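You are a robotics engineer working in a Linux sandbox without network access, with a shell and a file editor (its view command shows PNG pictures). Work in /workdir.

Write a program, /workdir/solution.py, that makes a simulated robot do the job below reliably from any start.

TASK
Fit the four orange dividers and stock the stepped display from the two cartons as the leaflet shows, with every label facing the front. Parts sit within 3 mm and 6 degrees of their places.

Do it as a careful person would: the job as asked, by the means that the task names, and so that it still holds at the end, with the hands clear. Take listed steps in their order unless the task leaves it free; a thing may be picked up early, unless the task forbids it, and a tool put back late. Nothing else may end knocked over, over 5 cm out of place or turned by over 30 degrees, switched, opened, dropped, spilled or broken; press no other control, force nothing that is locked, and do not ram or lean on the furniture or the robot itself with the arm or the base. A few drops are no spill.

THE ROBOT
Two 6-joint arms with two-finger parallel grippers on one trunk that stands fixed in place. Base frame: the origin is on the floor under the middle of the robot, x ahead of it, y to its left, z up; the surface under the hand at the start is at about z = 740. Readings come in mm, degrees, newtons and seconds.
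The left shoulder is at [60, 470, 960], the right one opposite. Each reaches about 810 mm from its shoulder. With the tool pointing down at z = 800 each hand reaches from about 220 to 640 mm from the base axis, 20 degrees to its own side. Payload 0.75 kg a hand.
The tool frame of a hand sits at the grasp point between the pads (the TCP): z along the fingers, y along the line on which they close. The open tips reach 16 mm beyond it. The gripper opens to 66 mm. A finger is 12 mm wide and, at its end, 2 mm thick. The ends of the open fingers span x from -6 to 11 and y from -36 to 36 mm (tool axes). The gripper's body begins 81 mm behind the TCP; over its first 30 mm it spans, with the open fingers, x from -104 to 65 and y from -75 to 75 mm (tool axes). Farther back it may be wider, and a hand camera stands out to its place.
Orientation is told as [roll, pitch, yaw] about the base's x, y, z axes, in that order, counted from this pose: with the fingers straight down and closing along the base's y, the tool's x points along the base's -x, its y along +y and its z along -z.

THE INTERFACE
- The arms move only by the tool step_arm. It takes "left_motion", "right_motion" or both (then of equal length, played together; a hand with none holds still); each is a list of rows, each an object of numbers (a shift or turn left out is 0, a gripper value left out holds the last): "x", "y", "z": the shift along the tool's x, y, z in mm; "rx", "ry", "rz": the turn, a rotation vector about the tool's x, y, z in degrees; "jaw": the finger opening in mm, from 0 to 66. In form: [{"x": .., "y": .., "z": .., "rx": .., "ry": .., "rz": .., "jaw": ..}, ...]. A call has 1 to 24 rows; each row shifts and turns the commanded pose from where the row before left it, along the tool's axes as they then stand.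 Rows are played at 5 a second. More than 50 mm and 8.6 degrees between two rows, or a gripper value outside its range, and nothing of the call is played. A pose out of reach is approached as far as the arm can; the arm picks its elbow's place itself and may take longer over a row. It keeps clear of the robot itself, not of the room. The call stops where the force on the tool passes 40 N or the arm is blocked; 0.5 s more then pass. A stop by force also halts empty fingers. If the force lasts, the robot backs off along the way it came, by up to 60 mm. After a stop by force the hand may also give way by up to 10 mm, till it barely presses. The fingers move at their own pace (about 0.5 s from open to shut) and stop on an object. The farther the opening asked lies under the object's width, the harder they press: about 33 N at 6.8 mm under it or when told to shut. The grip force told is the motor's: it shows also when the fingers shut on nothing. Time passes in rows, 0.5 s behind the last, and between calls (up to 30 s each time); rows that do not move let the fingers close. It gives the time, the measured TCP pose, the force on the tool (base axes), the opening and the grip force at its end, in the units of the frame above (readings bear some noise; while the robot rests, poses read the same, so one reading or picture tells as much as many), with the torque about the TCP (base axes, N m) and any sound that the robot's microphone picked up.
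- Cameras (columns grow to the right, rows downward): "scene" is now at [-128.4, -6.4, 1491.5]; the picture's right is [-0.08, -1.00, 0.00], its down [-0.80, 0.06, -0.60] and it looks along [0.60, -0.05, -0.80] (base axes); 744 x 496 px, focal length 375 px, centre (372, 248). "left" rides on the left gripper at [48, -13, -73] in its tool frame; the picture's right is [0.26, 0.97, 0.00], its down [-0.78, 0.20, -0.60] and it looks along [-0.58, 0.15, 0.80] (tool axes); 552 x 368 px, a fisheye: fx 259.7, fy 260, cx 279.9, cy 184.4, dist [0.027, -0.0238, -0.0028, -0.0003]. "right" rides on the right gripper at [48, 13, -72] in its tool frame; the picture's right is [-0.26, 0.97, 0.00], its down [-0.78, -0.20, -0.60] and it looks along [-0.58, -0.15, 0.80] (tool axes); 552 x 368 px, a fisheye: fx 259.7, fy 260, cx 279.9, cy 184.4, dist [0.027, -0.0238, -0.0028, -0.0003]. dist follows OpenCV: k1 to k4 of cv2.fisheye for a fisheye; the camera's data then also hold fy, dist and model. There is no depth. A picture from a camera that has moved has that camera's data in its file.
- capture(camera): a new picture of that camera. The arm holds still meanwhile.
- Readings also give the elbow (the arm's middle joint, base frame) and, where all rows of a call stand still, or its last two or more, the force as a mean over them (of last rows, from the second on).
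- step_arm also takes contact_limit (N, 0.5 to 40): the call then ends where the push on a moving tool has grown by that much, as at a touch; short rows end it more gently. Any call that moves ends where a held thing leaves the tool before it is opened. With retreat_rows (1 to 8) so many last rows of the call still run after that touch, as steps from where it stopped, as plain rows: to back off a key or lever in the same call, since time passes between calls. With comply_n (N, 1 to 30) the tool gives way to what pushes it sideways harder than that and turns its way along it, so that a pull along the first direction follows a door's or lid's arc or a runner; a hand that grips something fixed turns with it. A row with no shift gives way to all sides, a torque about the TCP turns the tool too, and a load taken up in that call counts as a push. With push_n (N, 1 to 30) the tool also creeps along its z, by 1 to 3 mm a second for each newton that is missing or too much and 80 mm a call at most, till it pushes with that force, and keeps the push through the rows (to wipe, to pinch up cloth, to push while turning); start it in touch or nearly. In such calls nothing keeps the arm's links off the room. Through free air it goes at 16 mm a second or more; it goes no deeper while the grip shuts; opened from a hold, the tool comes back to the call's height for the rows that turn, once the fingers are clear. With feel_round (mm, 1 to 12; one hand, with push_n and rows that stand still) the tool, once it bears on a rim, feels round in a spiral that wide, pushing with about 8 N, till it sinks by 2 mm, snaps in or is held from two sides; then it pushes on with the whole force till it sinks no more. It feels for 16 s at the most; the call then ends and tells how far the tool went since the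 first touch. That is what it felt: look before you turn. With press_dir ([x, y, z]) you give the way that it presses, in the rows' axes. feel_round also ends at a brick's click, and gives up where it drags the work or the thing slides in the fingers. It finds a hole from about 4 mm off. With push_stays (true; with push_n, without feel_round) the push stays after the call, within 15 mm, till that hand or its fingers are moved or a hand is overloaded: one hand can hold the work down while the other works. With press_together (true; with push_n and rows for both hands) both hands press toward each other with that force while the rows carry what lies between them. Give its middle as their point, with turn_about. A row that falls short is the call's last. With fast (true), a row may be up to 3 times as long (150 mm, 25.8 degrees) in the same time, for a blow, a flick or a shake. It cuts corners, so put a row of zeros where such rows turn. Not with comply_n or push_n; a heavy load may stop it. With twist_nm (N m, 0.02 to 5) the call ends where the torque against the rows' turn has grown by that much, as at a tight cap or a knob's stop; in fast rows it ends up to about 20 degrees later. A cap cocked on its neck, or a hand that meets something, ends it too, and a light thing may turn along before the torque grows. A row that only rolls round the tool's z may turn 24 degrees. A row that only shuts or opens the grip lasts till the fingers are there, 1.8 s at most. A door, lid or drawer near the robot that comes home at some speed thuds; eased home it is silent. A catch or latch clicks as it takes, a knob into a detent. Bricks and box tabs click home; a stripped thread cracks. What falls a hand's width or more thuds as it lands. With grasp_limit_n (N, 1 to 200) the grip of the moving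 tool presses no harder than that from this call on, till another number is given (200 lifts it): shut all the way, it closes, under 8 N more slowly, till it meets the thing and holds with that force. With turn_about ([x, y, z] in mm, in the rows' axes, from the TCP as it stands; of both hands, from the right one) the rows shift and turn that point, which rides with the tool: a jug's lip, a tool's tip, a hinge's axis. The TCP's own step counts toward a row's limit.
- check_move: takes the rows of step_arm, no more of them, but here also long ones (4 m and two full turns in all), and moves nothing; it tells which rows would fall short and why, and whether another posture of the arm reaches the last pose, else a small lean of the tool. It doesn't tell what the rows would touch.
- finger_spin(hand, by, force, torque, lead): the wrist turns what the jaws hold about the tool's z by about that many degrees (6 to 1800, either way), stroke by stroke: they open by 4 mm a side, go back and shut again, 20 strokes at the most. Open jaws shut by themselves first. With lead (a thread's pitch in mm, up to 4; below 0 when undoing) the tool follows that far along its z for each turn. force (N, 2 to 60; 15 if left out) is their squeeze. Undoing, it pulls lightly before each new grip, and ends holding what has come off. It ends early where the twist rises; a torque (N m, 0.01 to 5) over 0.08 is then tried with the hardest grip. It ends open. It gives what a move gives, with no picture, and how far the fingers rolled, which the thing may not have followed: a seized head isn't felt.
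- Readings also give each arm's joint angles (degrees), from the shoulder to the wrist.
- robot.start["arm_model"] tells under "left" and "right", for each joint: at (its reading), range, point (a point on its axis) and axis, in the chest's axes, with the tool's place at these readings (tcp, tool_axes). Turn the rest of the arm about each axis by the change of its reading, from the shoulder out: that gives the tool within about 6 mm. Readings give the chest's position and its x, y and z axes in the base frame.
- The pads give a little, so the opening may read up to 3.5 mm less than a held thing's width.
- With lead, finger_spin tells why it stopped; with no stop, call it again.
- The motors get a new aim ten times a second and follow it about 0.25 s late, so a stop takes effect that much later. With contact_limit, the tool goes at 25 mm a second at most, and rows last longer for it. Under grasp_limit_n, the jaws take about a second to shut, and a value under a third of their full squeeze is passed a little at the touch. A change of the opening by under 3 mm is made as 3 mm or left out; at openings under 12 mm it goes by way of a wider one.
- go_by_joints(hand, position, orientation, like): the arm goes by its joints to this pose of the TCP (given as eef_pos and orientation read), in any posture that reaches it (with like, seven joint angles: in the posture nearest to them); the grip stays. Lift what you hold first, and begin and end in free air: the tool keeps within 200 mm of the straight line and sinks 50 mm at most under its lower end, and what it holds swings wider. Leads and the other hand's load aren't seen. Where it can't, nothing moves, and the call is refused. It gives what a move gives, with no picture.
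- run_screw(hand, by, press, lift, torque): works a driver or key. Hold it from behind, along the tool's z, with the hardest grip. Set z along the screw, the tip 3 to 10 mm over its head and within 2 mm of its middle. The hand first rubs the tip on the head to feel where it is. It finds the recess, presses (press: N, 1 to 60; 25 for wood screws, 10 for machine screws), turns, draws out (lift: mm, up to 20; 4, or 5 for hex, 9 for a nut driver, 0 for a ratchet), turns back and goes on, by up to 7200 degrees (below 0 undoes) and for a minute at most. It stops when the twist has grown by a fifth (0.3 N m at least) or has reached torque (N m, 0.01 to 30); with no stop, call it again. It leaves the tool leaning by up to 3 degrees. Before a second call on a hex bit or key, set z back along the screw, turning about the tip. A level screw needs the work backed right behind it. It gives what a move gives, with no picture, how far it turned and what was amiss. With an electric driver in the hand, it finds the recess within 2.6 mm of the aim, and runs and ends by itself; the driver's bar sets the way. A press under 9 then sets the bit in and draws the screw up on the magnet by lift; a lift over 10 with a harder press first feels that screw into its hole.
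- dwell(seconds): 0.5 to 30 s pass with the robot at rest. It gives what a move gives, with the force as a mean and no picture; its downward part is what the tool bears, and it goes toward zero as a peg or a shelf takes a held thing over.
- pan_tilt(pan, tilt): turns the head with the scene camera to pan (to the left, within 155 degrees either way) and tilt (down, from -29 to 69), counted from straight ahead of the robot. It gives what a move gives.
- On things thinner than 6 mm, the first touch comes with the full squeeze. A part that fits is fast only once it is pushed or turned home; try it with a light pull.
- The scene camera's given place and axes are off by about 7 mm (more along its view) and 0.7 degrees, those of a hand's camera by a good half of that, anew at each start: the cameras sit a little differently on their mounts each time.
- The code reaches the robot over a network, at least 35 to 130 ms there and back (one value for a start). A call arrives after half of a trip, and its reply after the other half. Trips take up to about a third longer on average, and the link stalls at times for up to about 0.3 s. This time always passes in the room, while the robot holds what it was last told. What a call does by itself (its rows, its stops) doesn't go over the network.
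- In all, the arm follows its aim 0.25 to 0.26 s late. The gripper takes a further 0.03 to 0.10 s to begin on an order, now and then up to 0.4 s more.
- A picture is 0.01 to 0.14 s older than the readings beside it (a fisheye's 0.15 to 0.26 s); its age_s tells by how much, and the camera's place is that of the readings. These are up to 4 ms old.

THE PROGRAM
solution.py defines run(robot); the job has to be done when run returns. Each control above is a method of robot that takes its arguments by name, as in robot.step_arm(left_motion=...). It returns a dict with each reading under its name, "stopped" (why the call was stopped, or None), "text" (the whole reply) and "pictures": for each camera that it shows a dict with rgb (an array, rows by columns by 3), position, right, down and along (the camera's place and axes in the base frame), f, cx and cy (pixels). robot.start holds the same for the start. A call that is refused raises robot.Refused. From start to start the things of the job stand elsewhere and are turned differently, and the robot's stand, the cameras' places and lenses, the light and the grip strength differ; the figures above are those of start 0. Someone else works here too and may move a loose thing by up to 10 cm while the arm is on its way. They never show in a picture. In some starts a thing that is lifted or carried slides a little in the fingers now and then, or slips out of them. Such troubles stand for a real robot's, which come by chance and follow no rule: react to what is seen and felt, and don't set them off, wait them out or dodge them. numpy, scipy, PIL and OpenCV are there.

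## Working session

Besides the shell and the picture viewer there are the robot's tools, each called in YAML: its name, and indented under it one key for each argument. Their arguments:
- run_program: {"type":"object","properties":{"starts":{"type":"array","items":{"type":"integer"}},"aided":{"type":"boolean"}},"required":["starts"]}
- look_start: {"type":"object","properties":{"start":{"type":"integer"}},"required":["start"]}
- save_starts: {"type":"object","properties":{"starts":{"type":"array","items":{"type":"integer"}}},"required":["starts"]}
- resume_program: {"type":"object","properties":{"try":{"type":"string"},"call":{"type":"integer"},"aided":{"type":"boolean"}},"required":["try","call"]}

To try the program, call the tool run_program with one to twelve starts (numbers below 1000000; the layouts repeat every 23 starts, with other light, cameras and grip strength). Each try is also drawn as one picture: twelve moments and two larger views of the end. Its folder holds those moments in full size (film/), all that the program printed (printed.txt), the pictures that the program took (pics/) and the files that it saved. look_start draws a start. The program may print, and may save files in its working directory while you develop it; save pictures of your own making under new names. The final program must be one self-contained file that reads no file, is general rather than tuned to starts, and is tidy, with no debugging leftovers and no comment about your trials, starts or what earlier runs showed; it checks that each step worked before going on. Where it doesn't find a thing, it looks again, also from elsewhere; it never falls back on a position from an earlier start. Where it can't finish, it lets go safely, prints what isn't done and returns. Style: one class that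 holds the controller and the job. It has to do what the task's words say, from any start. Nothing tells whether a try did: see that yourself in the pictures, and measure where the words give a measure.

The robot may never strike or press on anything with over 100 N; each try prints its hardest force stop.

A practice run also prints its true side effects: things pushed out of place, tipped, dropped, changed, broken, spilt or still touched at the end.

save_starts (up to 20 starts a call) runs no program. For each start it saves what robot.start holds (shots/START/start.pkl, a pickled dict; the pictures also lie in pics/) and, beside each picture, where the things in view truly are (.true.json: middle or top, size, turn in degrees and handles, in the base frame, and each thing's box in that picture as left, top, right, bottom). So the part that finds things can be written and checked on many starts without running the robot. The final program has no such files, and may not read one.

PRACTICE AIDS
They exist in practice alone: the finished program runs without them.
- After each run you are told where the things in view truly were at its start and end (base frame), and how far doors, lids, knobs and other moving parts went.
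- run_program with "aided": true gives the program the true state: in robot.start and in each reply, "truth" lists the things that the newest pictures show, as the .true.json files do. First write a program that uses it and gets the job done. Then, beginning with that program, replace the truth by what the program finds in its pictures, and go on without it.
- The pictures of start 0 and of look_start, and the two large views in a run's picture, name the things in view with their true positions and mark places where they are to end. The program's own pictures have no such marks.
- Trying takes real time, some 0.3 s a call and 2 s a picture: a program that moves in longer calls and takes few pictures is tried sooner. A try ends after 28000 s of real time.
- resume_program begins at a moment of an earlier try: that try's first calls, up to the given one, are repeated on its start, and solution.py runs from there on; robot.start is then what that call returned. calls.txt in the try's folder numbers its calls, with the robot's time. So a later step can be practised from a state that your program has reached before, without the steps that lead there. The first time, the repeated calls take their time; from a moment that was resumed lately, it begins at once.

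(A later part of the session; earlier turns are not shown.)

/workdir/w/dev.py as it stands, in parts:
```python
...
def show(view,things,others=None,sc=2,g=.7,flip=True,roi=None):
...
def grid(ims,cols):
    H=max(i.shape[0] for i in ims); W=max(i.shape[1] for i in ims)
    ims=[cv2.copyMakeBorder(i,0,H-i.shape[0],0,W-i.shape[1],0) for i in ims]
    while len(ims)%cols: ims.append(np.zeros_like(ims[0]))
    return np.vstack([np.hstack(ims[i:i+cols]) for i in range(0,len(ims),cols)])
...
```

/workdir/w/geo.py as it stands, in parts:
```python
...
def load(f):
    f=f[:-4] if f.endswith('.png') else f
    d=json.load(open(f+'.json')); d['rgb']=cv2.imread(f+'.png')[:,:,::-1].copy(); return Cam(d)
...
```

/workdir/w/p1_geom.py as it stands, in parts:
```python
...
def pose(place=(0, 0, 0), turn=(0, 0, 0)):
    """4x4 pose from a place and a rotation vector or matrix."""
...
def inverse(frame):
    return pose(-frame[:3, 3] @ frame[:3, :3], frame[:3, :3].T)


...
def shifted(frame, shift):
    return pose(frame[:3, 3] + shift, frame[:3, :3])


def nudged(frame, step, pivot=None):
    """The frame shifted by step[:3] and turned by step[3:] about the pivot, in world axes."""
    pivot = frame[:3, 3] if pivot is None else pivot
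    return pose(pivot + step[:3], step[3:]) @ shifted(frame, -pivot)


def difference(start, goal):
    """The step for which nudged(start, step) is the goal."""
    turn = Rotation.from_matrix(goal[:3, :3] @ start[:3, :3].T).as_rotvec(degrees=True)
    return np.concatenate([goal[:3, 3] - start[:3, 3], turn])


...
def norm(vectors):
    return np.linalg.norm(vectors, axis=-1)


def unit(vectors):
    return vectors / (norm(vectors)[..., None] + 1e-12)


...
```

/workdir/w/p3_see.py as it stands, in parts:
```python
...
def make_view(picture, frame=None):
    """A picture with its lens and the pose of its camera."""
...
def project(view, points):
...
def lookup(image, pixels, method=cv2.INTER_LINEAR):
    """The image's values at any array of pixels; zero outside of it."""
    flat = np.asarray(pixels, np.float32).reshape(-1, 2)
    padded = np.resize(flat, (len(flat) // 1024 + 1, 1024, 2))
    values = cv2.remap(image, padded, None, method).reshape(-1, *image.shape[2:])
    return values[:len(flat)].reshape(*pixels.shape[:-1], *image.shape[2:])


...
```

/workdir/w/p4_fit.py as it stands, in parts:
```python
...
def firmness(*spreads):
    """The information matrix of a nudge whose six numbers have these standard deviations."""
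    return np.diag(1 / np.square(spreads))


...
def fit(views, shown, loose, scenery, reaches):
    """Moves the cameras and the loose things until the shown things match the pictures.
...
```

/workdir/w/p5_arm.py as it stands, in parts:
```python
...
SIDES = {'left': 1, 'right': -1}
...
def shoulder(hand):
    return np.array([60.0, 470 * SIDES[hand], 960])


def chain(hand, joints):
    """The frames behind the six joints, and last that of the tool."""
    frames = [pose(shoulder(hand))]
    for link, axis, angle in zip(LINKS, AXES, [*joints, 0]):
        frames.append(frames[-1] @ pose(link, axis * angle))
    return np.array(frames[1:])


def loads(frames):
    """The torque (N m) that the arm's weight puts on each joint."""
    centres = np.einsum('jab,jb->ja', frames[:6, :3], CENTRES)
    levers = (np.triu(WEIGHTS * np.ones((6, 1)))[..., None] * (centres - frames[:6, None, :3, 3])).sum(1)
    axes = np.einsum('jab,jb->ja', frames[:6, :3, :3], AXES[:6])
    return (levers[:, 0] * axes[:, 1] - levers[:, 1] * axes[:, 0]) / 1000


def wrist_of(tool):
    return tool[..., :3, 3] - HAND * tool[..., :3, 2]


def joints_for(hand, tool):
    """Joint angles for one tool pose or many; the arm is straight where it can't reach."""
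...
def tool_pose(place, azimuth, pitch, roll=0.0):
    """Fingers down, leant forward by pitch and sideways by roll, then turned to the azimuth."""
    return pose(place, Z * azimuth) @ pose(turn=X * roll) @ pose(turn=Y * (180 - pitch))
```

```bash
cd /workdir/w && export OMP_NUM_THREADS=1 OPENBLAS_NUM_THREADS=1; cat >> p5_arm.py <<'E'


def pulled_in(hand, tool, reach=585):
    """The tool pose moved level toward the shoulder as far as the arm's reach asks."""
    arm = wrist_of(tool) - shoulder(hand)
    room = np.sqrt(max(reach ** 2 - arm[2] ** 2, 1))
    return shifted(tool, -unit(arm * [1, 1, 0]) * max(0, norm(arm[:2]) - room))


def sweep(start, goal, stride=30, turn=6):
    """Poses after start up to goal; the wrist goes in a straight line, so all are in reach."""
    step = difference(start, goal)
    step[:3] = wrist_of(goal) - wrist_of(start)
    count = int(max(norm(step[:3]) / stride, norm(goal[:3, 3] - start[:3, 3]) / stride, norm(step[3:]) / turn)) + 1
    return [nudged(start, step * (k + 1) / count, wrist_of(start)) for k in range(count)]


# The joints stick: at rest each lies within a band about its aim, set off and widened by its load.
def sag(torques):
    return np.array([0, -0.2, -0.2, 0, 0, 0]) + torques * [0, 0.12, 0, 0.3, 0.3, 0]


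def drag(torques):
    return np.array([0.12, 0.05, 0.1, 0.45, 0.3, 0.45]) + np.abs(torques) * [0, 0.105, 0.13, 0.3, 0.4, 0]
E
cat > p7_robot.py <<'E'


# ------------------------------------------------------------------ the robot and its job

# What is calibrated: the display's x, y, z and heading, and for each arm its joints' offsets,
# their give under load and the camera's seat on the hand.
OWN = {'left': slice(4, 19), 'right': slice(19, 34)}
ERROR_SPREAD = np.array([15, 15, 2, 1.5] + [1, 1, 1, 2.5, 2.5, 2.5, 0.1, 0.15, 0.4, 3, 3, 3, 0.4, 0.4, 0.4] * 2)
SIGHTING_NOISE = np.diag(np.square([0.25, 0.25, 0.25, 0.06, 0.06, 0.06]))
# Views for the calibration: ahead of and beside the display's origin, height, azimuth inward, pitch.
CALIBRATION_VIEWS = ((-70, 130, 240, 10, 0), (-30, 40, 165, 0, 0), (20, 170, 180, 50, 0), (0, 0, 150, 40, 25),
                     (-70, 60, 125, -20, 15), (-50, 120, 120, 10, 40), (-30, 60, 115, 50, 50), (-40, -20, 115, 0, 55))
OPEN = 66


class Trouble(Exception):
    """A step did not work out."""


class Stocker:
    def __init__(self, robot):
        self.robot = robot
        self.arms = {hand: Record(bias=np.zeros(6), way=np.zeros(6), held=None) for hand in SIDES}
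        self.errors, self.sightings = np.zeros(len(ERROR_SPREAD)), []
        self.display = Record(shape=DISPLAY, pose=pose((0, 0, TABLE)))
        self.display_guess = self.display.pose
        self.things = []
        self.note(robot.start)
        for hand, arm in self.arms.items():
            arm.aim = arm.read
            arm.mount = inverse(arm.read) @ make_view(robot.start['pictures'][hand]).pose

    # -------------------------------------------------------------- where the hands truly are

    def note(self, reply):
        for hand, arm in self.arms.items():
            turn = Rotation.from_euler('xyz', reply[hand + '_orientation'], degrees=True).as_matrix()
            arm.read = pose(reply[hand + '_eef_pos'], turn * [-1, 1, -1])
            arm.jaw = reply[hand + '_grip_width']

    def slack(self, hand, torques, errors):
        """True joint angles less the read ones."""
        own = errors[OWN[hand]]
        return own[:6] + torques * [0, own[6], own[7], own[8], own[8], 0]

    def tool(self, hand, read=None, errors=None):
        joints = joints_for(hand, self.arms[hand].read if read is None else read)
        torques = loads(chain(hand, joints))
        return chain(hand, joints + self.slack(hand, torques, self.errors if errors is None else errors))[-1]

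    def misfit(self, sighting, errors):
        """How far a camera was seen to be from where the calibration puts it."""
        mount = nudged(self.arms[sighting.hand].mount, errors[OWN[sighting.hand]][9:])
        if sighting.read is None:
            return difference(mount, sighting.camera)
        display = nudged(self.display_guess, np.r_[errors[:3], 0, 0, errors[3]])
        return difference(self.tool(sighting.hand, sighting.read, errors) @ mount, display @ sighting.camera)

    def learn(self, hand, read, camera, evidence):
        """Adds a camera pose as seen against the display, or with no reading against the fingers."""
        sighting = Record(hand=hand, read=read, camera=camera,
                          weight=np.linalg.solve(np.eye(6) + evidence @ SIGHTING_NOISE, evidence))
        self.sightings.append(sighting)
        for each in self.sightings if len(self.sightings) % 8 == 0 else [sighting]:
            now = self.misfit(each, self.errors)
            each.rates = np.zeros((6, len(self.errors)))
            for k in np.r_[:4, OWN[each.hand]]:
                each.rates[:, k] = (now - self.misfit(each, self.errors + 0.01 * np.eye(len(self.errors))[k])) / 0.01
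        for _ in range(2):
            matrix, vector = np.diag(1 / ERROR_SPREAD ** 2), -self.errors / ERROR_SPREAD ** 2
            for each in self.sightings:
                off = self.misfit(each, self.errors)
                trust = 1 / (1 + off @ each.weight @ off / 30) if hasattr(each, 'settled') else 1
                matrix += trust * each.rates.T @ each.weight @ each.rates
                vector += trust * each.rates.T @ each.weight @ off
            self.errors = self.errors + np.linalg.solve(matrix, vector)
            sighting.settled = True
        self.display.pose = nudged(self.display_guess, np.r_[self.errors[:3], 0, 0, self.errors[3]])

    # -------------------------------------------------------------- pictures

    def fingers(self, hand, tool):
        return [Record(shape=form, pose=tool @ pose(Y * side * self.arms[hand].jaw / 2)) for side, form in FINGERS.items()]

    def snap(self, hand):
        """A picture by the hand's camera, posed by the calibration."""
        view, arm = make_view(self.robot.capture(camera=hand)['pictures'][hand]), self.arms[hand]
        view.hand, view.read = hand, view.pose @ inverse(arm.mount)
        view.tool = self.tool(hand, view.read)
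        view.pose = view.guess = view.tool @ nudged(arm.mount, self.errors[OWN[hand]][9:])
        view.firm = firmness(0.5, 0.5, 0.5, 0.12, 0.12, 0.12)
        view.blockers = self.fingers(hand, view.tool)
        return view

    def sight_fingers(self, hand, reaches):
        view = self.snap(hand)
        view.pose = view.guess = inverse(view.tool) @ view.pose
        view.firm, view.blockers = firmness(3, 3, 3, 0.4, 0.4, 0.4), []
        fingers = self.fingers(hand, np.eye(4))
        fit([view], fingers, [], fingers, reaches)
        if min(finger.match for finger in fingers) > 0.3:
            self.learn(hand, None, view.pose, view.evidence / 2)
        return fingers

    def sight_display(self, hand):
        view = self.snap(hand)
        scenery, outcomes = [self.display] + self.things, []
        known = sum(s.hand == hand and s.read is not None for s in self.sightings)
        starts = [view.pose]
        if known < 3:
            eye, span = view.pose[:3, 3], np.linspace(-1, 1, 15) * (3 if known else 7)
            options = np.array([nudged(self.display.pose, np.r_[0, 0, 0, a, b, c], eye)
                                for a in span for b in span for c in span[::2]])
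            starts += [self.display.pose @ inverse(option) @ view.pose for option in likely_displays(view, options)]
        for view.guess in starts:
            view.pose, view.firm = view.guess, firmness(8, 8, 8, 2, 2, 2)
            fit([view], [self.display], [], scenery, (9, 9, 6, 6, 3, 3, 2, 2))
            outcomes.append((self.display.match, view.pose, view.evidence))
        match, camera, evidence = max(outcomes, key=lambda outcome: outcome[0])
        if match > 0.45:
            self.learn(hand, view.read, inverse(self.display.pose) @ camera, evidence)
        return match

    # -------------------------------------------------------------- moving

    def send(self, hand, aims, jaw=None, rest=0, **options):
        """Plays poses as the motors count them, then rests for some rows."""
        arm, rows = self.arms[hand], []
        for aim in aims:
            step = difference(arm.aim, aim)
            count = int(max(norm(step[:3]) / 49, norm(step[3:]) / 8.4)) + 1
            for _ in range(count):
                local = step.reshape(2, 3) @ arm.aim[:3, :3] / count
                rows.append(dict(zip(('x', 'y', 'z', 'rx', 'ry', 'rz'), local.ravel().tolist())))
                arm.aim = nudged(arm.aim, step / count)
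        rows += [{'x': 0.0} for _ in range(rest if rows or rest else 1)]
        if jaw is not None:
            rows[0]['jaw'] = float(np.clip(jaw, 0, OPEN))
        for first in range(0, len(rows), 24):
            reply = self.robot.step_arm(**{hand + '_motion': rows[first:first + 24]}, **options)
            self.note(reply)
            if reply['stopped']:
                arm.aim = arm.read
                raise Trouble(f"the {hand} arm stopped: {reply['stopped']}")

    def follow(self, hand, path, jaw=None, rest=1):
        """Takes the tool along true poses, leading each joint by what its friction holds it back."""
        arm, aims = self.arms[hand], []
        before = joints_for(hand, self.tool(hand))
        moved = np.zeros(6)
        for joints in joints_for(hand, np.array(path)):
            torques = loads(chain(hand, joints))
            arm.way = np.clip(arm.way + (joints - before) / 0.25, -1, 1)
            wanted = joints - self.slack(hand, torques, self.errors)
            aims.append(chain(hand, wanted - sag(torques) + drag(torques) * arm.way + arm.bias)[-1])
            moved, before = joints - before, joints
        self.send(hand, aims, jaw, rest)
        return wanted - joints_for(hand, arm.read), moved

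    def go(self, hand, *stops, jaw=None, stride=30, rest=1):
        path = [self.tool(hand)]
        for stop in stops:
            path += sweep(path[-1], stop, stride, stride / 5)
        return self.follow(hand, path[1:], jaw, rest)

    def park(self, hand):
        here = self.tool(hand)
        self.go(hand, pulled_in(hand, shifted(here, Z * max(0, 1040 - here[2, 3]))),
                tool_pose((320, 590 * SIDES[hand], 1050), 0, 0), stride=40)

    # -------------------------------------------------------------- getting to know the place

    def find_display(self):
        self.robot.pan_tilt(pan=0, tilt=44)
        view = make_view(self.robot.capture(camera='scene')['pictures']['scene'])
        options = np.array([pose((x, y, TABLE), Z * turn) for x in range(420, 660, 3)
                            for y in range(-200, 201, 6) for turn in (-6, -3, 0, 3, 6)])
        outcomes = []
        for option in likely_displays(view, options):
            view.pose, view.firm = view.guess, firmness(5, 5, 5, 0.4, 0.4, 0.4)
            display = Record(shape=DISPLAY, pose=option, guess=option, firm=firmness(30, 30, 0.01, 0.01, 0.01, 4))
            fit([view], [display], [display], [display], (5, 5, 3, 3, 2, 2))
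            outcomes.append(display)
        best = max(outcomes, key=lambda outcome: outcome.match)
        if best.match < 0.35:
            raise Trouble('the display is not in sight')
        self.display.pose = self.display_guess = best.pose
        return best.match

    def calibrate(self, hand):
        side = SIDES[hand]
        self.go(hand, tool_pose((340, 200 * side, 1020), -20 * side, -10), stride=40)
        for jaw, reaches in ((OPEN, (24, 24, 16, 16, 10, 10, 6, 6, 3, 3)), (40, (10, 10, 6, 6, 3, 3)), (14, (6, 6, 3, 3))):
            self.send(hand, [], jaw, rest=2)
            f = self.sight_fingers(hand, reaches)
            print(hand, 'fingers', [round(x.match, 2) for x in f], self.errors[OWN[hand]][9:])  # DEV
        for ahead, beside, height, azimuth, pitch in CALIBRATION_VIEWS:
            spot = self.display.pose @ tool_pose((ahead, beside * side, height), -azimuth * side, pitch)
            self.go(hand, pulled_in(hand, spot), jaw=OPEN, rest=3)
            before = self.errors.copy()  # DEV
            m = self.sight_display(hand)
            print(hand, 'display', round(m, 2), self.misfit(self.sightings[-1], before), self.errors[:4])  # DEV
        print(self.errors[OWN[hand]])  # DEV
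        self.park(hand)
E
cat >> p4_fit.py <<'E'


def likely_displays(view, options):
    """Of many poses of the display, three apart whose teal strips lie best on teal in the picture."""
    red, green, blue = np.moveaxis(cv2.GaussianBlur(view.image, (0, 0), 0.7) + 6, -1, 0)
    teal = np.clip((np.log(np.minimum(green, 1.1 * blue) / red) - 0.1) / 0.3, 0, 1) * view.free
    teal = cv2.GaussianBlur(teal, (0, 0), 1 if view.dist is None else 3)
    ys = np.r_[np.linspace(-205, 205, 24), -235, -222, 222, 235]
    points = np.array([(x, y, z) for x, z in ((0, 6), (0, 18), (88.6, 52), (176.9, 84), (176.9, 112)) for y in ys])
    pixels = project(view, points @ options[:, :3, :3].transpose(0, 2, 1) + options[:, None, :3, 3])
    scores = lookup(teal, pixels) @ np.where(np.abs(points[:, 1]) < 214, 1, -1)
    chosen = []
    for _ in range(3):
        chosen.append(scores.argmax())
        scores[norm(pixels - pixels[chosen[-1]]).mean(1) < 8] = -np.inf
    return options[chosen]
E
cat > mk.sh <<'E'
#!/bin/bash
# usage: mk.sh tail.py  -> ../solution.py
cd /workdir/w; cat p[1-8]_*.py "$@" > ../solution.py; python3 -m py_compile ../solution.py && wc -l ../solution.py
E
chmod +x mk.sh
cat > rec.py <<'E'


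import pickle, time
np.set_printoptions(suppress=True, precision=2, linewidth=200)
class Rec:
    """records all calls"""
    def __init__(s, robot): s.r = robot; s.start = robot.start; s.Refused = robot.Refused; s.log = [('start', {}, robot.start)]; s.truth = robot.start.get('truth')
    def __getattr__(s, name):
        def call(**k):
            rep = getattr(s.r, name)(**k); s.log.append((name, k, rep))
            if rep.get('truth'): s.truth = rep['truth']
            return rep
        return call
    def save(s, **extra): pickle.dump(dict(log=s.log, **extra), open('log.pkl', 'wb'))
E
cat > e4.py <<'E'
def run(robot):
    r = Rec(robot); s = Stocker(r); views = []; moves = []
    try:
        t0 = time.time()
        for h in SIDES: s.park(h)
        print('display', s.find_display(), s.display.pose[:3, 3])
        for h in SIDES: s.calibrate(h)
        print('time', time.time() - t0, 'rms', np.std([s.misfit(x, s.errors) for x in s.sightings if x.read is not None], 0))
        def keep(tag, v):
            views.append(dict(tag=tag, n=len(r.log) - 1, pose=v.pose, tool=v.tool, hand=v.hand, jaw={h: s.arms[h].jaw for h in SIDES}, tools={h: s.tool(h) for h in SIDES}))
        # one gripper as seen by the other
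        s.go('left', tool_pose((400, 260, 1010), -90, 50), rest=3)
        for az, pit, roll in ((0, 0, 0), (90, 0, 0), (180 - 50, 0, 0), (-45, 0, 0), (0, 45, 0)):
            s.go('right', tool_pose((400, -60, 930), az, pit, roll), rest=3); keep('gripper', s.snap('left'))
        s.go('right', tool_pose((400, -60, 930), 0, 0), jaw=20, rest=3); keep('gripper', s.snap('left'))
        s.park('left')
        # small moves
        rng = np.random.default_rng(1)
        for h, p, az, pit in (('right', (650, -10, 960), 40, 60), ('right', (560, -90, 920), 30, 25), ('right', (380, -260, 900), 0, 0), ('right', (620, -50, 930), 0, 60)):
            T = tool_pose(p, az, pit); s.go(h, T)
            for k in range(40):
                G = shifted(T, rng.normal(size=3) * (8 if k % 4 == 0 else 1.5)) if k % 4 == 0 else shifted(G, rng.normal(size=3) * 1.5)
                q0 = joints_for(h, s.arms[h].read); s.go(h, G, stride=10)
                moves.append(np.array([q0, joints_for(h, s.arms[h].aim), joints_for(h, s.arms[h].read), loads(chain(h, q0)), difference(G, s.tool(h))]))
            print(p, np.std([m[4] for m in moves[-40:]], 0), np.mean([m[4] for m in moves[-40:]], 0))
        s.park('right')
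    finally:
        r.save(views=views, moves=moves, sightings=s.sightings, errors=s.errors, display=s.display.pose, guess=s.display_guess, mounts={h: s.arms[h].mount for h in SIDES})
E
./mk.sh rec.py e4.py
```

```text
725 ../solution.py
```

run_program:
  starts: [0]
  aided: true

```text
start 0: the program ran to its end; ended at 292 s after 234 calls; force stops 0; side effects: none; picture: runs/007_start0/film.png
truly, at the start (base frame, mm): shelf divider middle [398.0, 34.0, 772.0], turned -83.0 degrees; shelf divider middle [404.0, -16.0, 772.0], turned -83.0 degrees; shelf divider middle [410.0, -65.0, 772.0], turned -83.0 degrees; shelf divider middle [416.0, -115.0, 772.0], turned -83.0 degrees; baby talc bottle middle [623.0, 451.0, 828.0], turned -29.0 degrees; baby talc bottle middle [664.0, 366.0, 828.0], turned -114.0 degrees; body spray can middle [630.0, -338.0, 808.0], turned -21.0 degrees; body spray can middle [644.0, -427.0, 808.0], turned -126.0 degrees; blue gel bottle middle [560.0, -440.0, 812.0], turned -11.0 degrees; mint toothpaste box middle [562.0, 371.0, 761.0], turned -60.0 degrees; mint toothpaste box middle [494.0, 338.0, 761.0], turned -69.0 degrees; cotton swab tub middle [546.0, -351.0, 787.0], turned -146.0 degrees; cotton swab tub middle [475.0, -452.0, 787.0], turned -41.0 degrees; school glue bottle middle [462.0, -363.0, 798.0], turned -136.0 degrees; divider rest middle [407.0, -40.0, 752.0], turned -83.0 degrees; shallow carton middle [553.0, -395.0, 757.0], turned -81.0 degrees
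truly, at the end (base frame, mm): shelf divider middle [398.0, 34.0, 772.0], turned -83.0 degrees; shelf divider middle [404.0, -16.0, 772.0], turned -83.0 degrees; shelf divider middle [410.0, -65.0, 772.0], turned -83.0 degrees; shelf divider middle [416.0, -115.0, 772.0], turned -83.0 degrees; baby talc bottle middle [623.0, 451.0, 828.0], turned -29.0 degrees; baby talc bottle middle [664.0, 366.0, 828.0], turned -114.0 degrees; body spray can middle [630.0, -338.0, 808.0], turned -21.0 degrees; body spray can middle [644.0, -427.0, 808.0], turned -126.0 degrees; blue gel bottle middle [560.0, -440.0, 812.0], turned -11.0 degrees; mint toothpaste box middle [562.0, 371.0, 761.0], turned -60.0 degrees; mint toothpaste box middle [494.0, 338.0, 761.0], turned -69.0 degrees; cotton swab tub middle [546.0, -351.0, 787.0], turned -146.0 degrees; cotton swab tub middle [475.0, -452.0, 787.0], turned -41.0 degrees; school glue bottle middle [462.0, -363.0, 798.0], turned -136.0 degrees; shallow carton middle [553.0, -395.0, 757.0], turned -81.0 degrees; divider rest middle [407.0, -40.0, 752.0], turned -83.0 degrees
4398 [514.42   8.98 740.  ]
left fingers [np.float64(0.77), np.float64(0.75)] [-0.13 -1.45 -1.27  0.07 -0.02 -0.13]
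left fingers [np.float64(0.68), np.float64(0.74)] [-0.15 -1.51 -1.36  0.06  0.03 -0.15]
left fingers [np.float64(0.6), np.float64(0.6)] [-0.18 -1.49 -1.32  0.06  0.05 -0.14]
left display 0.61 [ 4.99 13.42  4.85 -1.03  3.07  2.09] [ -7.33 -11.94  -0.17  -0.13]
left display 0.67 [ 0.64  1.26  0.91 -0.22  0.37 -0.2 ] [ -7.49 -12.49  -0.18   0.46]
left display 0.82 [ 1.34  1.52 -0.2  -0.15  0.13 -0.03] [ -7.07 -13.47  -0.36   0.43]
left display 0.61 [ 0.3  -0.61 -0.89 -0.   -0.03 -0.06] [ -6.42 -12.27   0.28   0.53]
left display 0.69 [-1.65 -0.76 -0.24  0.09 -0.01 -0.1 ] [ -8.16 -13.78  -1.95   0.2 ]
left display 0.64 [ 0.05 -0.13 -1.34  0.11 -0.17  0.11] [ -8.12 -13.64  -1.27   0.15]
left display 0.22 [-0.1  -0.01 -0.49  0.03 -0.09  0.02] [ -8.12 -13.64  -1.27   0.15]
left display 0.27 [-0.1  -0.01 -0.49  0.03 -0.09  0.02] [ -8.12 -13.64  -1.27   0.15]
[ 0.67 -0.08  0.44 -2.94  1.37 -1.46 -0.01 -0.05  0.18  0.02 -1.33 -1.41  0.03  0.05 -0.12]
right fingers [np.float64(0.74), np.float64(0.62)] [-0.15  0.08 -2.25 -0.05  0.    0.11]
right fingers [np.float64(0.68), np.float64(0.71)] [-0.19  0.1  -2.3  -0.05  0.05  0.12]
right fingers [np.float64(0.6), np.float64(0.67)] [-0.21  0.04 -2.29 -0.07  0.08  0.11]
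right display 0.62 [-3.79 -8.68  4.6   0.61  2.86 -0.58] [ -5.63 -11.21  -1.24   0.46]
right display 0.71 [-1.27 -0.32 -1.17  0.12  0.01  0.1 ] [-4.33 -9.75 -1.18  0.59]
right display 0.78 [ 0.82 -2.83 -0.93  0.23  0.02  0.1 ] [-2.73 -8.31 -1.31  0.78]
right display 0.66 [-1.26 -0.   -0.14  0.37  0.39  0.08] [-3.8  -8.11 -0.81  0.57]
right display 0.73 [ 0.46  1.12 -0.14 -0.03  0.08  0.03] [-3.48 -7.94 -0.83  0.62]
right display 0.59 [-0.38 -0.15 -1.26  0.17  0.1  -0.02] [-3.91 -8.03 -0.32  0.57]
right display 0.21 [ 0.03  0.14 -0.48  0.1   0.01 -0.05] [-3.91 -8.03 -0.32  0.57]
right display 0.6 [-0.7   0.48 -0.95  0.04 -0.23  0.04] [-3.78 -7.73 -0.24  0.57]
[-0.86  0.16  0.04  2.02  1.4  -0.61 -0.02 -0.04  0.67  0.12 -0.22 -2.64 -0.21  0.07 -0.02]
time 52.697299003601074 rms [0.78 0.73 0.86 0.13 0.16 0.06]
(650, -10, 960) [1.08 0.99 1.67 0.22 0.22 0.21] [-0.18 -0.07  0.31 -0.06  0.1   0.01]
(560, -90, 920) [1.15 1.09 2.19 0.21 0.32 0.21] [-0.49 -0.15  0.63 -0.    0.04 -0.02]
(380, -260, 900) [1.11 1.07 1.12 0.23 0.19 0.29] [-0.88 -0.33  0.6   0.07 -0.1  -0.  ]
(620, -50, 930) [1.04 1.2  2.16 0.21 0.29 0.2 ] [ 0.32 -0.47  1.03 -0.1   0.05 -0.06]
```

```bash
cd /workdir/w && export OMP_NUM_THREADS=1 OPENBLAS_NUM_THREADS=1; cat >> dev.py <<'E'
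class Fake:
    def __init__(s,start): s.start=start
def restore(run):
    L=pickle.load(open(glob.glob(f'../runs/{run}*/log.pkl')[0],'rb')); s=Stocker(Fake(L['log'][0][2]))
    s.errors,s.sightings,s.display_guess=L['errors'],L['sightings'],L['guess']; s.display.pose=L['display']
    def snap(n):
        s.note([r for k,_,r in L['log'][:n] if k!='capture'][-1]); s.robot.capture=lambda camera:L['log'][n][2]
        c=L['log'][n][1]['camera']
        return make_view(L['log'][n][2]['pictures'][c]) if c=='scene' else s.snap(c)
    L['caps']=[n for n,(k,a,_) in enumerate(L['log']) if k=='capture']
    return s,L,snap
E
cat > t.py <<'E'
from dev import *
s,L,snap=restore('007'); c=L['caps']; ims=[]
for n in c[4:12]+c[15:23]:
    v=snap(n); ims.append(show(v,[s.display],[s.display]+v.blockers,sc=.8))
save('a.png',grid(ims,4))
for x in s.sightings: print(x.hand,s.misfit(x,s.errors),np.sqrt(np.diag(np.linalg.inv(x.weight))))
ims=[]
for d in L['views']:
    v=snap(d['n']); ims.append(show(v,[],sc=2,g=.5,roi=(130,40,430,330)))
save('b.png',grid(ims,3))
E
python3 t.py
```

```text
left [-0.2  -0.41  0.14 -0.04 -0.04 -0.11] [0.41 0.79 0.48 0.36 0.29 0.3 ]
left [-0.24 -0.51 -0.02 -0.06  0.05 -0.16] [0.39 0.83 0.48 0.37 0.25 0.38]
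left [-0.25 -0.3   0.16 -0.03  0.07 -0.05] [0.56 0.92 0.59 0.34 0.33 0.6 ]
left [ 0.28 -0.66  0.72  0.19  0.04  0.08] [1.67 1.79 1.71 0.24 0.38 0.17]
left [ 0.42  0.62  0.96 -0.02  0.25 -0.09] [0.6  0.74 0.8  0.12 0.19 0.1 ]
left [ 2.15  1.38  0.55 -0.13  0.25 -0.07] [0.97 0.62 0.83 0.12 0.27 0.11]
left [ 0.29  0.   -0.19 -0.14  0.12 -0.09] [0.4  0.47 0.55 0.09 0.14 0.1 ]
left [-0.6  -0.25  0.27  0.01  0.03 -0.02] [0.46 0.95 0.75 0.13 0.18 0.14]
left [ 0.21  0.32 -0.42 -0.05 -0.04 -0.05] [0.35 0.56 0.52 0.09 0.12 0.11]
right [-0.28  0.35  0.35  0.18 -0.05  0.15] [0.42 0.82 0.5  0.37 0.28 0.3 ]
right [-0.36  0.38  0.29  0.16  0.04  0.18] [0.38 0.86 0.51 0.38 0.26 0.39]
right [-0.37  0.2   0.32  0.12  0.06  0.11] [0.43 0.76 0.56 0.3  0.27 0.47]
right [ 1.93  0.62  2.73 -0.19  0.46 -0.  ] [1.51 1.42 1.68 0.19 0.35 0.14]
right [ 1.07  0.68  1.65 -0.17  0.4   0.06] [0.59 0.78 0.8  0.12 0.18 0.1 ]
right [ 1.34 -1.71  0.61  0.12  0.26  0.11] [0.93 0.57 0.64 0.12 0.23 0.1 ]
right [ 0.21 -0.2   0.44  0.19  0.25  0.01] [0.39 0.45 0.47 0.08 0.13 0.09]
right [ 0.82  0.57  0.44 -0.11  0.15  0.04] [0.47 0.83 0.68 0.14 0.17 0.13]
right [ 0.17 -0.02 -0.19  0.08  0.07 -0.08] [0.35 0.55 0.56 0.09 0.13 0.11]
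right [-0.28  0.31 -0.62 -0.02 -0.15  0.01] [0.33 0.47 0.46 0.07 0.11 0.1 ]
```

View /workdir/w/a.png

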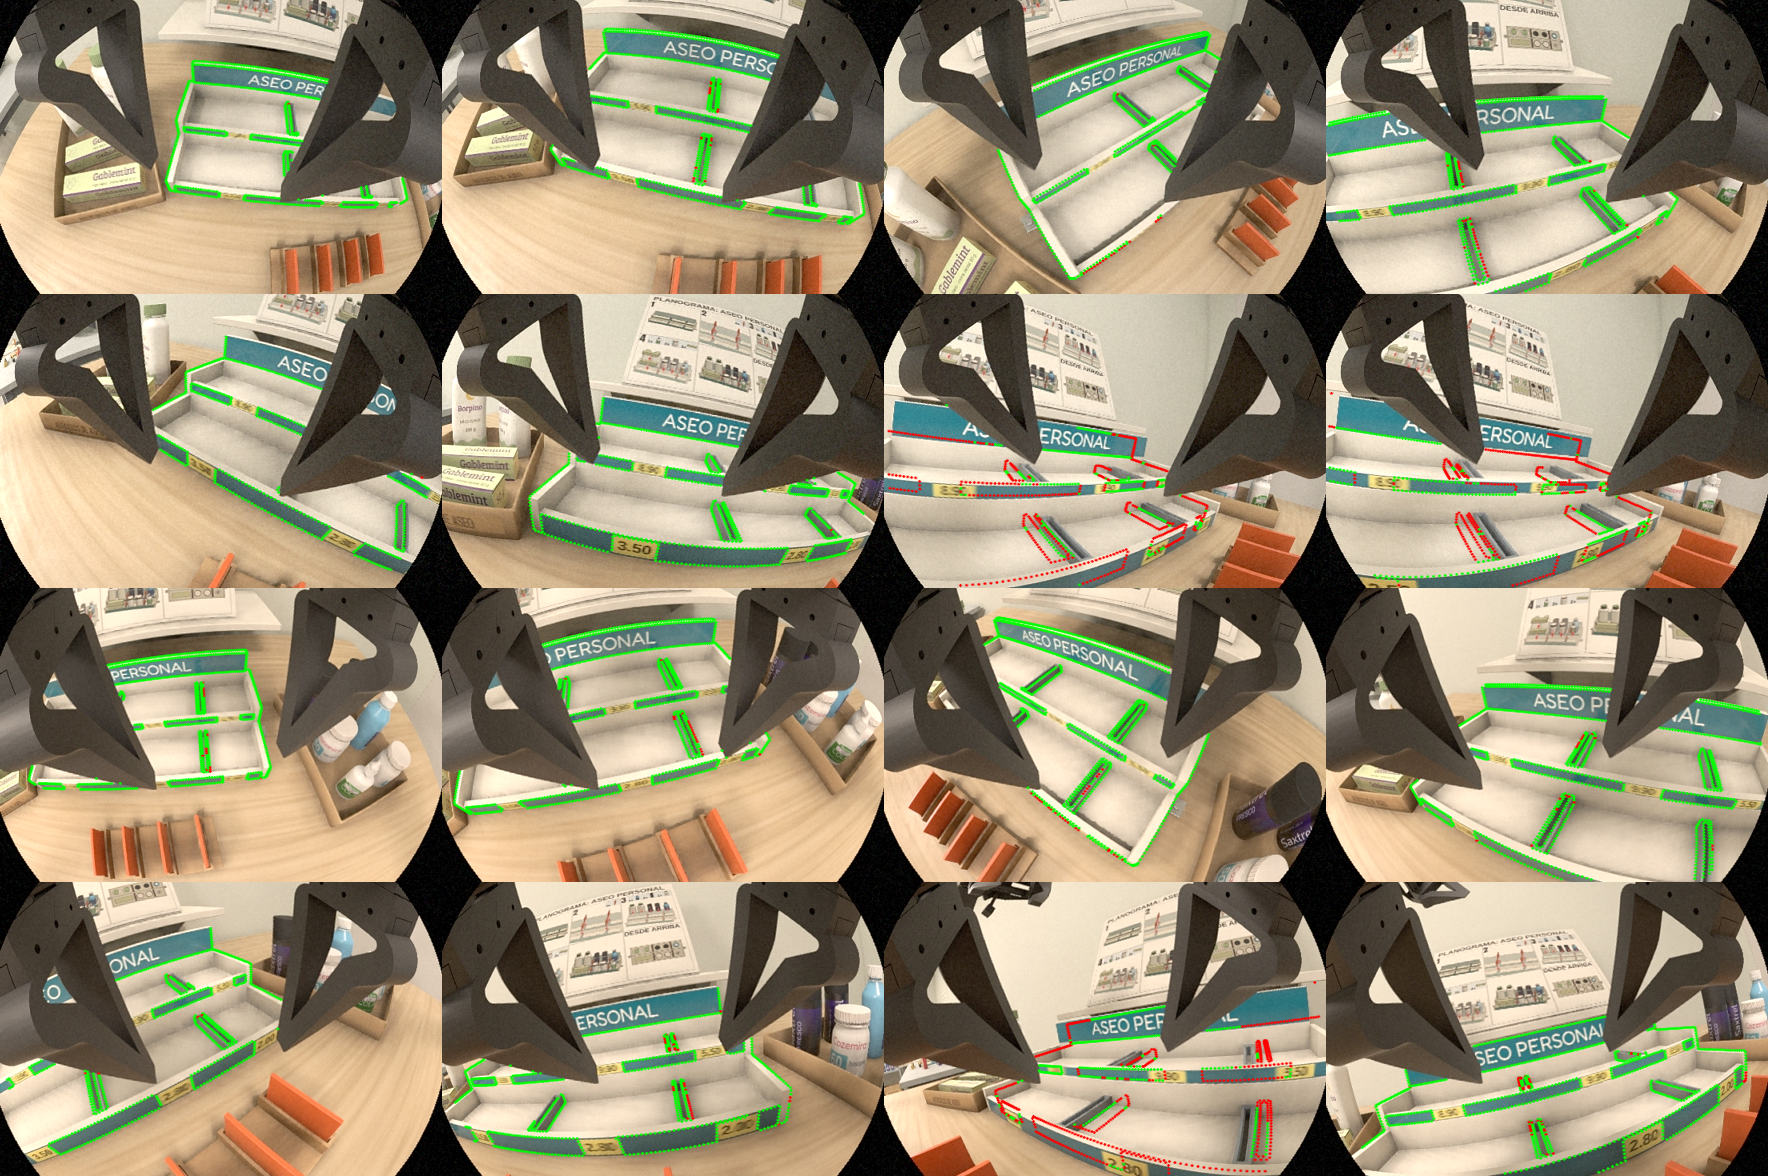

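View /workdir/w/b.png

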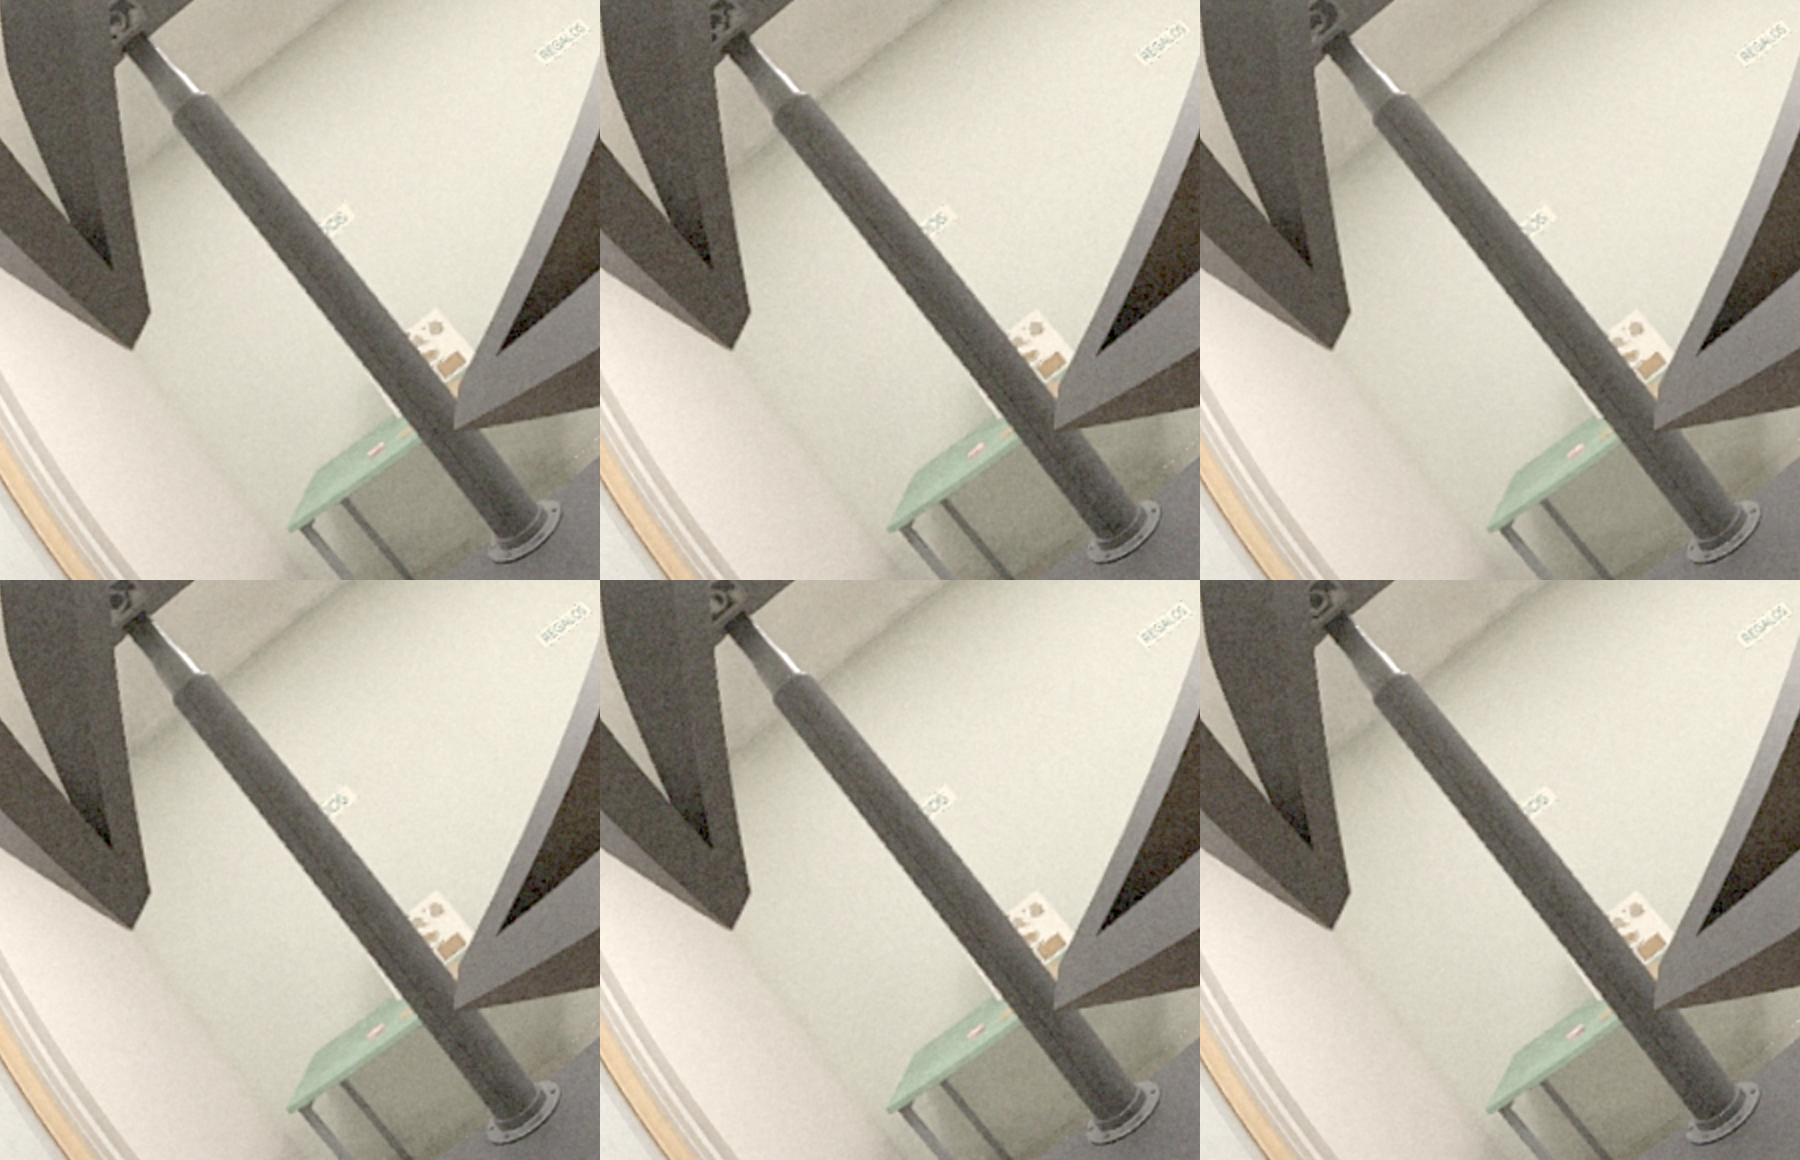

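```bash
cd /workdir/w && export OMP_NUM_THREADS=1 OPENBLAS_NUM_THREADS=1; cat > t.py <<'E'
from dev import *
s,L,snap=restore('007')
for n,(k,a,r) in enumerate(L['log'][:72]):
    if k=='step_arm':
        h=list(a)[0][:-7]; print(n,h,len(a[h+'_motion']),r[h+'_eef_pos'],r[h+'_orientation'],r[h+'_joint angles'],r['time'],[l for l in r['text'].split('\n') if ':' not in l or l.split(':')[0].count(' ')>3 and 'allow a turn' not in l])
E
python3 t.py
```

```text
1 left 16 [319.4, 592.1, 1044.7] [-1.1, 0.0, -0.4] [-25.9, -13.2, 0.0, 107.3, 1.0, 86.5, -26.4] 3.8 []
2 right 12 [316.1, -589.3, 1050.0] [1.0, 0.1, 0.4] [-25.6, -14.1, 0.0, 107.0, 0.8, 87.6, -26.1] 6.8 []
5 left 12 [339.2, 199.0, 1022.0] [-0.7, 10.1, -19.8] [41.8, 12.1, 0.0, 82.1, 4.5, 94.9, 22.1] 11.8 []
6 left 2 [339.4, 198.8, 1022.2] [-0.7, 10.2, -19.8] [41.8, 12.2, 0.0, 82.0, 4.5, 95.0, 22.1] 12.8 []
8 left 2 [339.5, 198.7, 1021.9] [-0.6, 10.2, -19.8] [41.8, 12.3, 0.0, 81.9, 4.5, 95.0, 22.1] 14.1 []
10 left 2 [339.5, 198.7, 1022.3] [-0.6, 10.3, -19.8] [41.8, 12.3, 0.0, 81.8, 4.5, 95.2, 22.1] 15.4 []
12 left 8 [446.5, 139.8, 981.2] [-0.4, -0.2, -10.3] [40.4, 31.4, 0.0, 59.4, 0.2, 88.9, 30.1] 17.7 []
14 left 7 [457.4, 57.0, 906.9] [1.0, -2.9, -2.6] [47.0, 50.1, 0.0, 40.0, -2.7, 88.6, 44.5] 20.2 []
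16 left 12 [535.3, 166.9, 925.9] [3.4, -1.0, -52.5] [33.6, 45.8, 0.0, 44.4, -2.9, 87.8, -18.8] 23.7 []
18 left 9 [509.1, -12.2, 894.3] [3.9, -27.0, -44.4] [48.8, 51.2, 0.0, 44.5, -6.9, 57.9, 7.6] 26.6 []
20 left 14 [440.2, 53.5, 866.5] [0.1, -17.8, 16.7] [53.5, 43.9, 0.0, 61.2, -17.8, 69.7, 75.6] 30.1 []
22 left 10 [456.2, 104.9, 862.8] [1.7, -41.8, -15.7] [51.5, 27.8, 0.0, 100.5, -57.7, 29.3, 82.6] 32.9 []
24 left 10 [474.3, 52.1, 856.9] [5.6, -49.8, -57.3] [43.6, 32.1, 0.0, 98.9, -80.3, -4.9, 71.4] 35.7 []
26 left 12 [470.1, 37.8, 858.1] [4.1, -50.0, -53.0] [46.1, 33.0, 0.0, 97.1, -82.4, -1.2, 77.9] 36.8 ["left hand out of reach, approached as far as the arm can: row 1 (row 1: the arm can't take that pose from this posture; short by 3.0 mm and 1.0 degrees)"]
28 left 24 [542.0, 63.1, 1042.2] [-3.0, -47.3, -93.3] [27.5, 55.4, 0.0, 16.0, -136.4, -88.7, 119.9] 39.7 ['left hand out of reach, approached as far as the arm can: row 10 (row 10: the arm is stretched; short by 11.0 mm and 0.0 degrees)']
29 left 2 [542.8, 64.0, 1041.8] [-2.9, -47.0, -93.1] [27.5, 55.4, 0.0, 15.7, -136.7, -88.8, 120.2] 40.5 ['left hand out of reach, approached as far as the arm can: row 1 (row 1: the arm is stretched; short by 35.0 mm and 4.0 degrees)']
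30 right 12 [337.7, -201.3, 1020.2] [0.2, 9.8, 19.9] [42.0, 11.6, 0.0, 83.2, 4.0, 94.3, 22.1] 43.6 []
31 right 2 [337.9, -201.1, 1020.2] [0.2, 10.1, 19.9] [42.0, 11.8, 0.0, 82.9, 4.0, 94.6, 22.1] 44.5 []
33 right 2 [337.6, -201.4, 1020.2] [0.1, 10.3, 19.9] [42.0, 11.9, 0.0, 82.9, 4.0, 94.8, 22.1] 45.8 []
35 right 2 [338.2, -200.8, 1020.2] [0.2, 10.0, 19.9] [42.0, 11.9, 0.0, 82.8, 4.0, 94.6, 22.1] 47.1 []
37 right 8 [438.0, -135.2, 980.7] [-0.3, -0.5, 9.5] [41.7, 30.6, 0.0, 60.8, -0.5, 88.4, 32.2] 49.4 []
39 right 7 [459.9, -57.9, 904.8] [-0.7, -3.1, 0.5] [46.8, 50.2, 0.0, 40.3, -2.7, 88.0, 46.4] 51.9 []
41 right 12 [533.2, -166.0, 920.0] [-2.3, -1.0, 50.4] [33.4, 45.9, 0.0, 45.3, -1.9, 87.1, -17.0] 55.5 []
43 right 9 [510.4, 11.0, 892.8] [-2.1, -27.0, 42.0] [48.4, 51.2, 0.0, 44.7, -5.9, 57.7, 8.9] 58.4 []
45 right 14 [442.2, -54.1, 867.7] [0.5, -17.9, -18.9] [53.3, 44.0, 0.0, 60.7, -17.9, 70.1, 77.4] 62.0 []
47 right 10 [458.8, -107.7, 863.4] [-0.1, -41.6, 13.0] [51.0, 27.7, 0.0, 100.3, -56.8, 29.4, 83.4] 64.8 []
49 right 10 [476.5, -55.9, 853.9] [-2.6, -49.6, 53.1] [43.2, 32.3, 0.0, 99.1, -80.0, -5.0, 73.5] 67.5 []
51 right 12 [464.5, 32.7, 859.6] [1.1, -56.7, 1.4] [64.3, 53.1, 0.0, 61.3, -65.4, 54.0, 98.2] 70.7 []
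53 right 23 [319.5, -593.0, 1047.2] [-1.7, -0.5, 0.4] [-24.4, -14.3, 0.0, 107.8, -1.4, 85.4, -24.8] 76.1 []
54 left 24 [196.3, 14.7, 1104.2] [63.3, -30.9, 130.9] [51.1, 25.1, 0.0, 69.8, -114.0, -99.6, 24.4] 81.6 []
55 right 22 [400.4, -55.1, 931.0] [-0.5, -3.0, 0.3] [51.6, 38.3, 0.0, 57.0, -2.6, 83.3, 51.5] 86.7 []
57 right 19 [400.5, -54.6, 931.2] [-2.0, 0.3, 90.7] [51.3, 38.8, 0.0, 56.0, -1.8, 84.1, -39.2] 91.2 []
59 right 10 [401.6, -56.6, 927.5] [-1.3, 2.0, 130.4] [51.3, 38.9, 0.0, 56.7, -2.3, 83.5, -79.0] 93.9 []
61 right 24 [400.1, -56.5, 926.5] [-0.2, -2.0, -9.8] [51.2, 38.8, 0.0, 57.1, -1.8, 83.4, 61.2] 99.3 []
62 right 9 [402.4, -55.9, 928.0] [1.6, -1.9, -44.9] [51.2, 38.7, 0.0, 57.0, -2.0, 83.0, 96.2] 101.7 []
64 right 14 [398.2, -50.5, 935.0] [0.3, -47.2, 2.2] [65.1, 26.1, 0.0, 90.1, -54.7, 52.8, 93.2] 105.2 []
66 right 11 [400.6, -56.4, 932.3] [-0.1, -2.2, 0.7] [51.2, 38.2, 0.0, 56.9, -1.7, 83.6, 50.6] 108.0 []
68 left 24 [163.8, 47.6, 1084.2] [63.2, -24.3, 117.8] [53.1, 22.2, 0.0, 77.1, -118.3, -104.6, 9.2] 109.3 ['left hand out of reach, approached as far as the arm can: row 3 (row 3: joint 5 at its end (1 is at the shoulder); short by 25.0 mm and 8.0 degrees)']
69 left 11 [160.8, 51.6, 1085.1] [63.5, -23.4, 117.0] [53.2, 21.4, 0.0, 78.3, -118.3, -104.6, 7.7] 110.1 ['left hand out of reach, approached as far as the arm can: row 1 (row 1: joint 5 at its end (1 is at the shoulder); short by 27.0 mm and 7.0 degrees)']
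70 right 13 [648.3, -2.2, 967.1] [-3.4, -61.9, 43.5] [38.1, 53.6, 0.0, 41.9, 3.6, 22.7, -5.8] 113.3 []
71 right 2 [649.9, 4.0, 966.7] [-3.3, -61.2, 43.4] [38.5, 56.0, 0.0, 36.9, 2.3, 25.9, -4.5] 114.2 []
```

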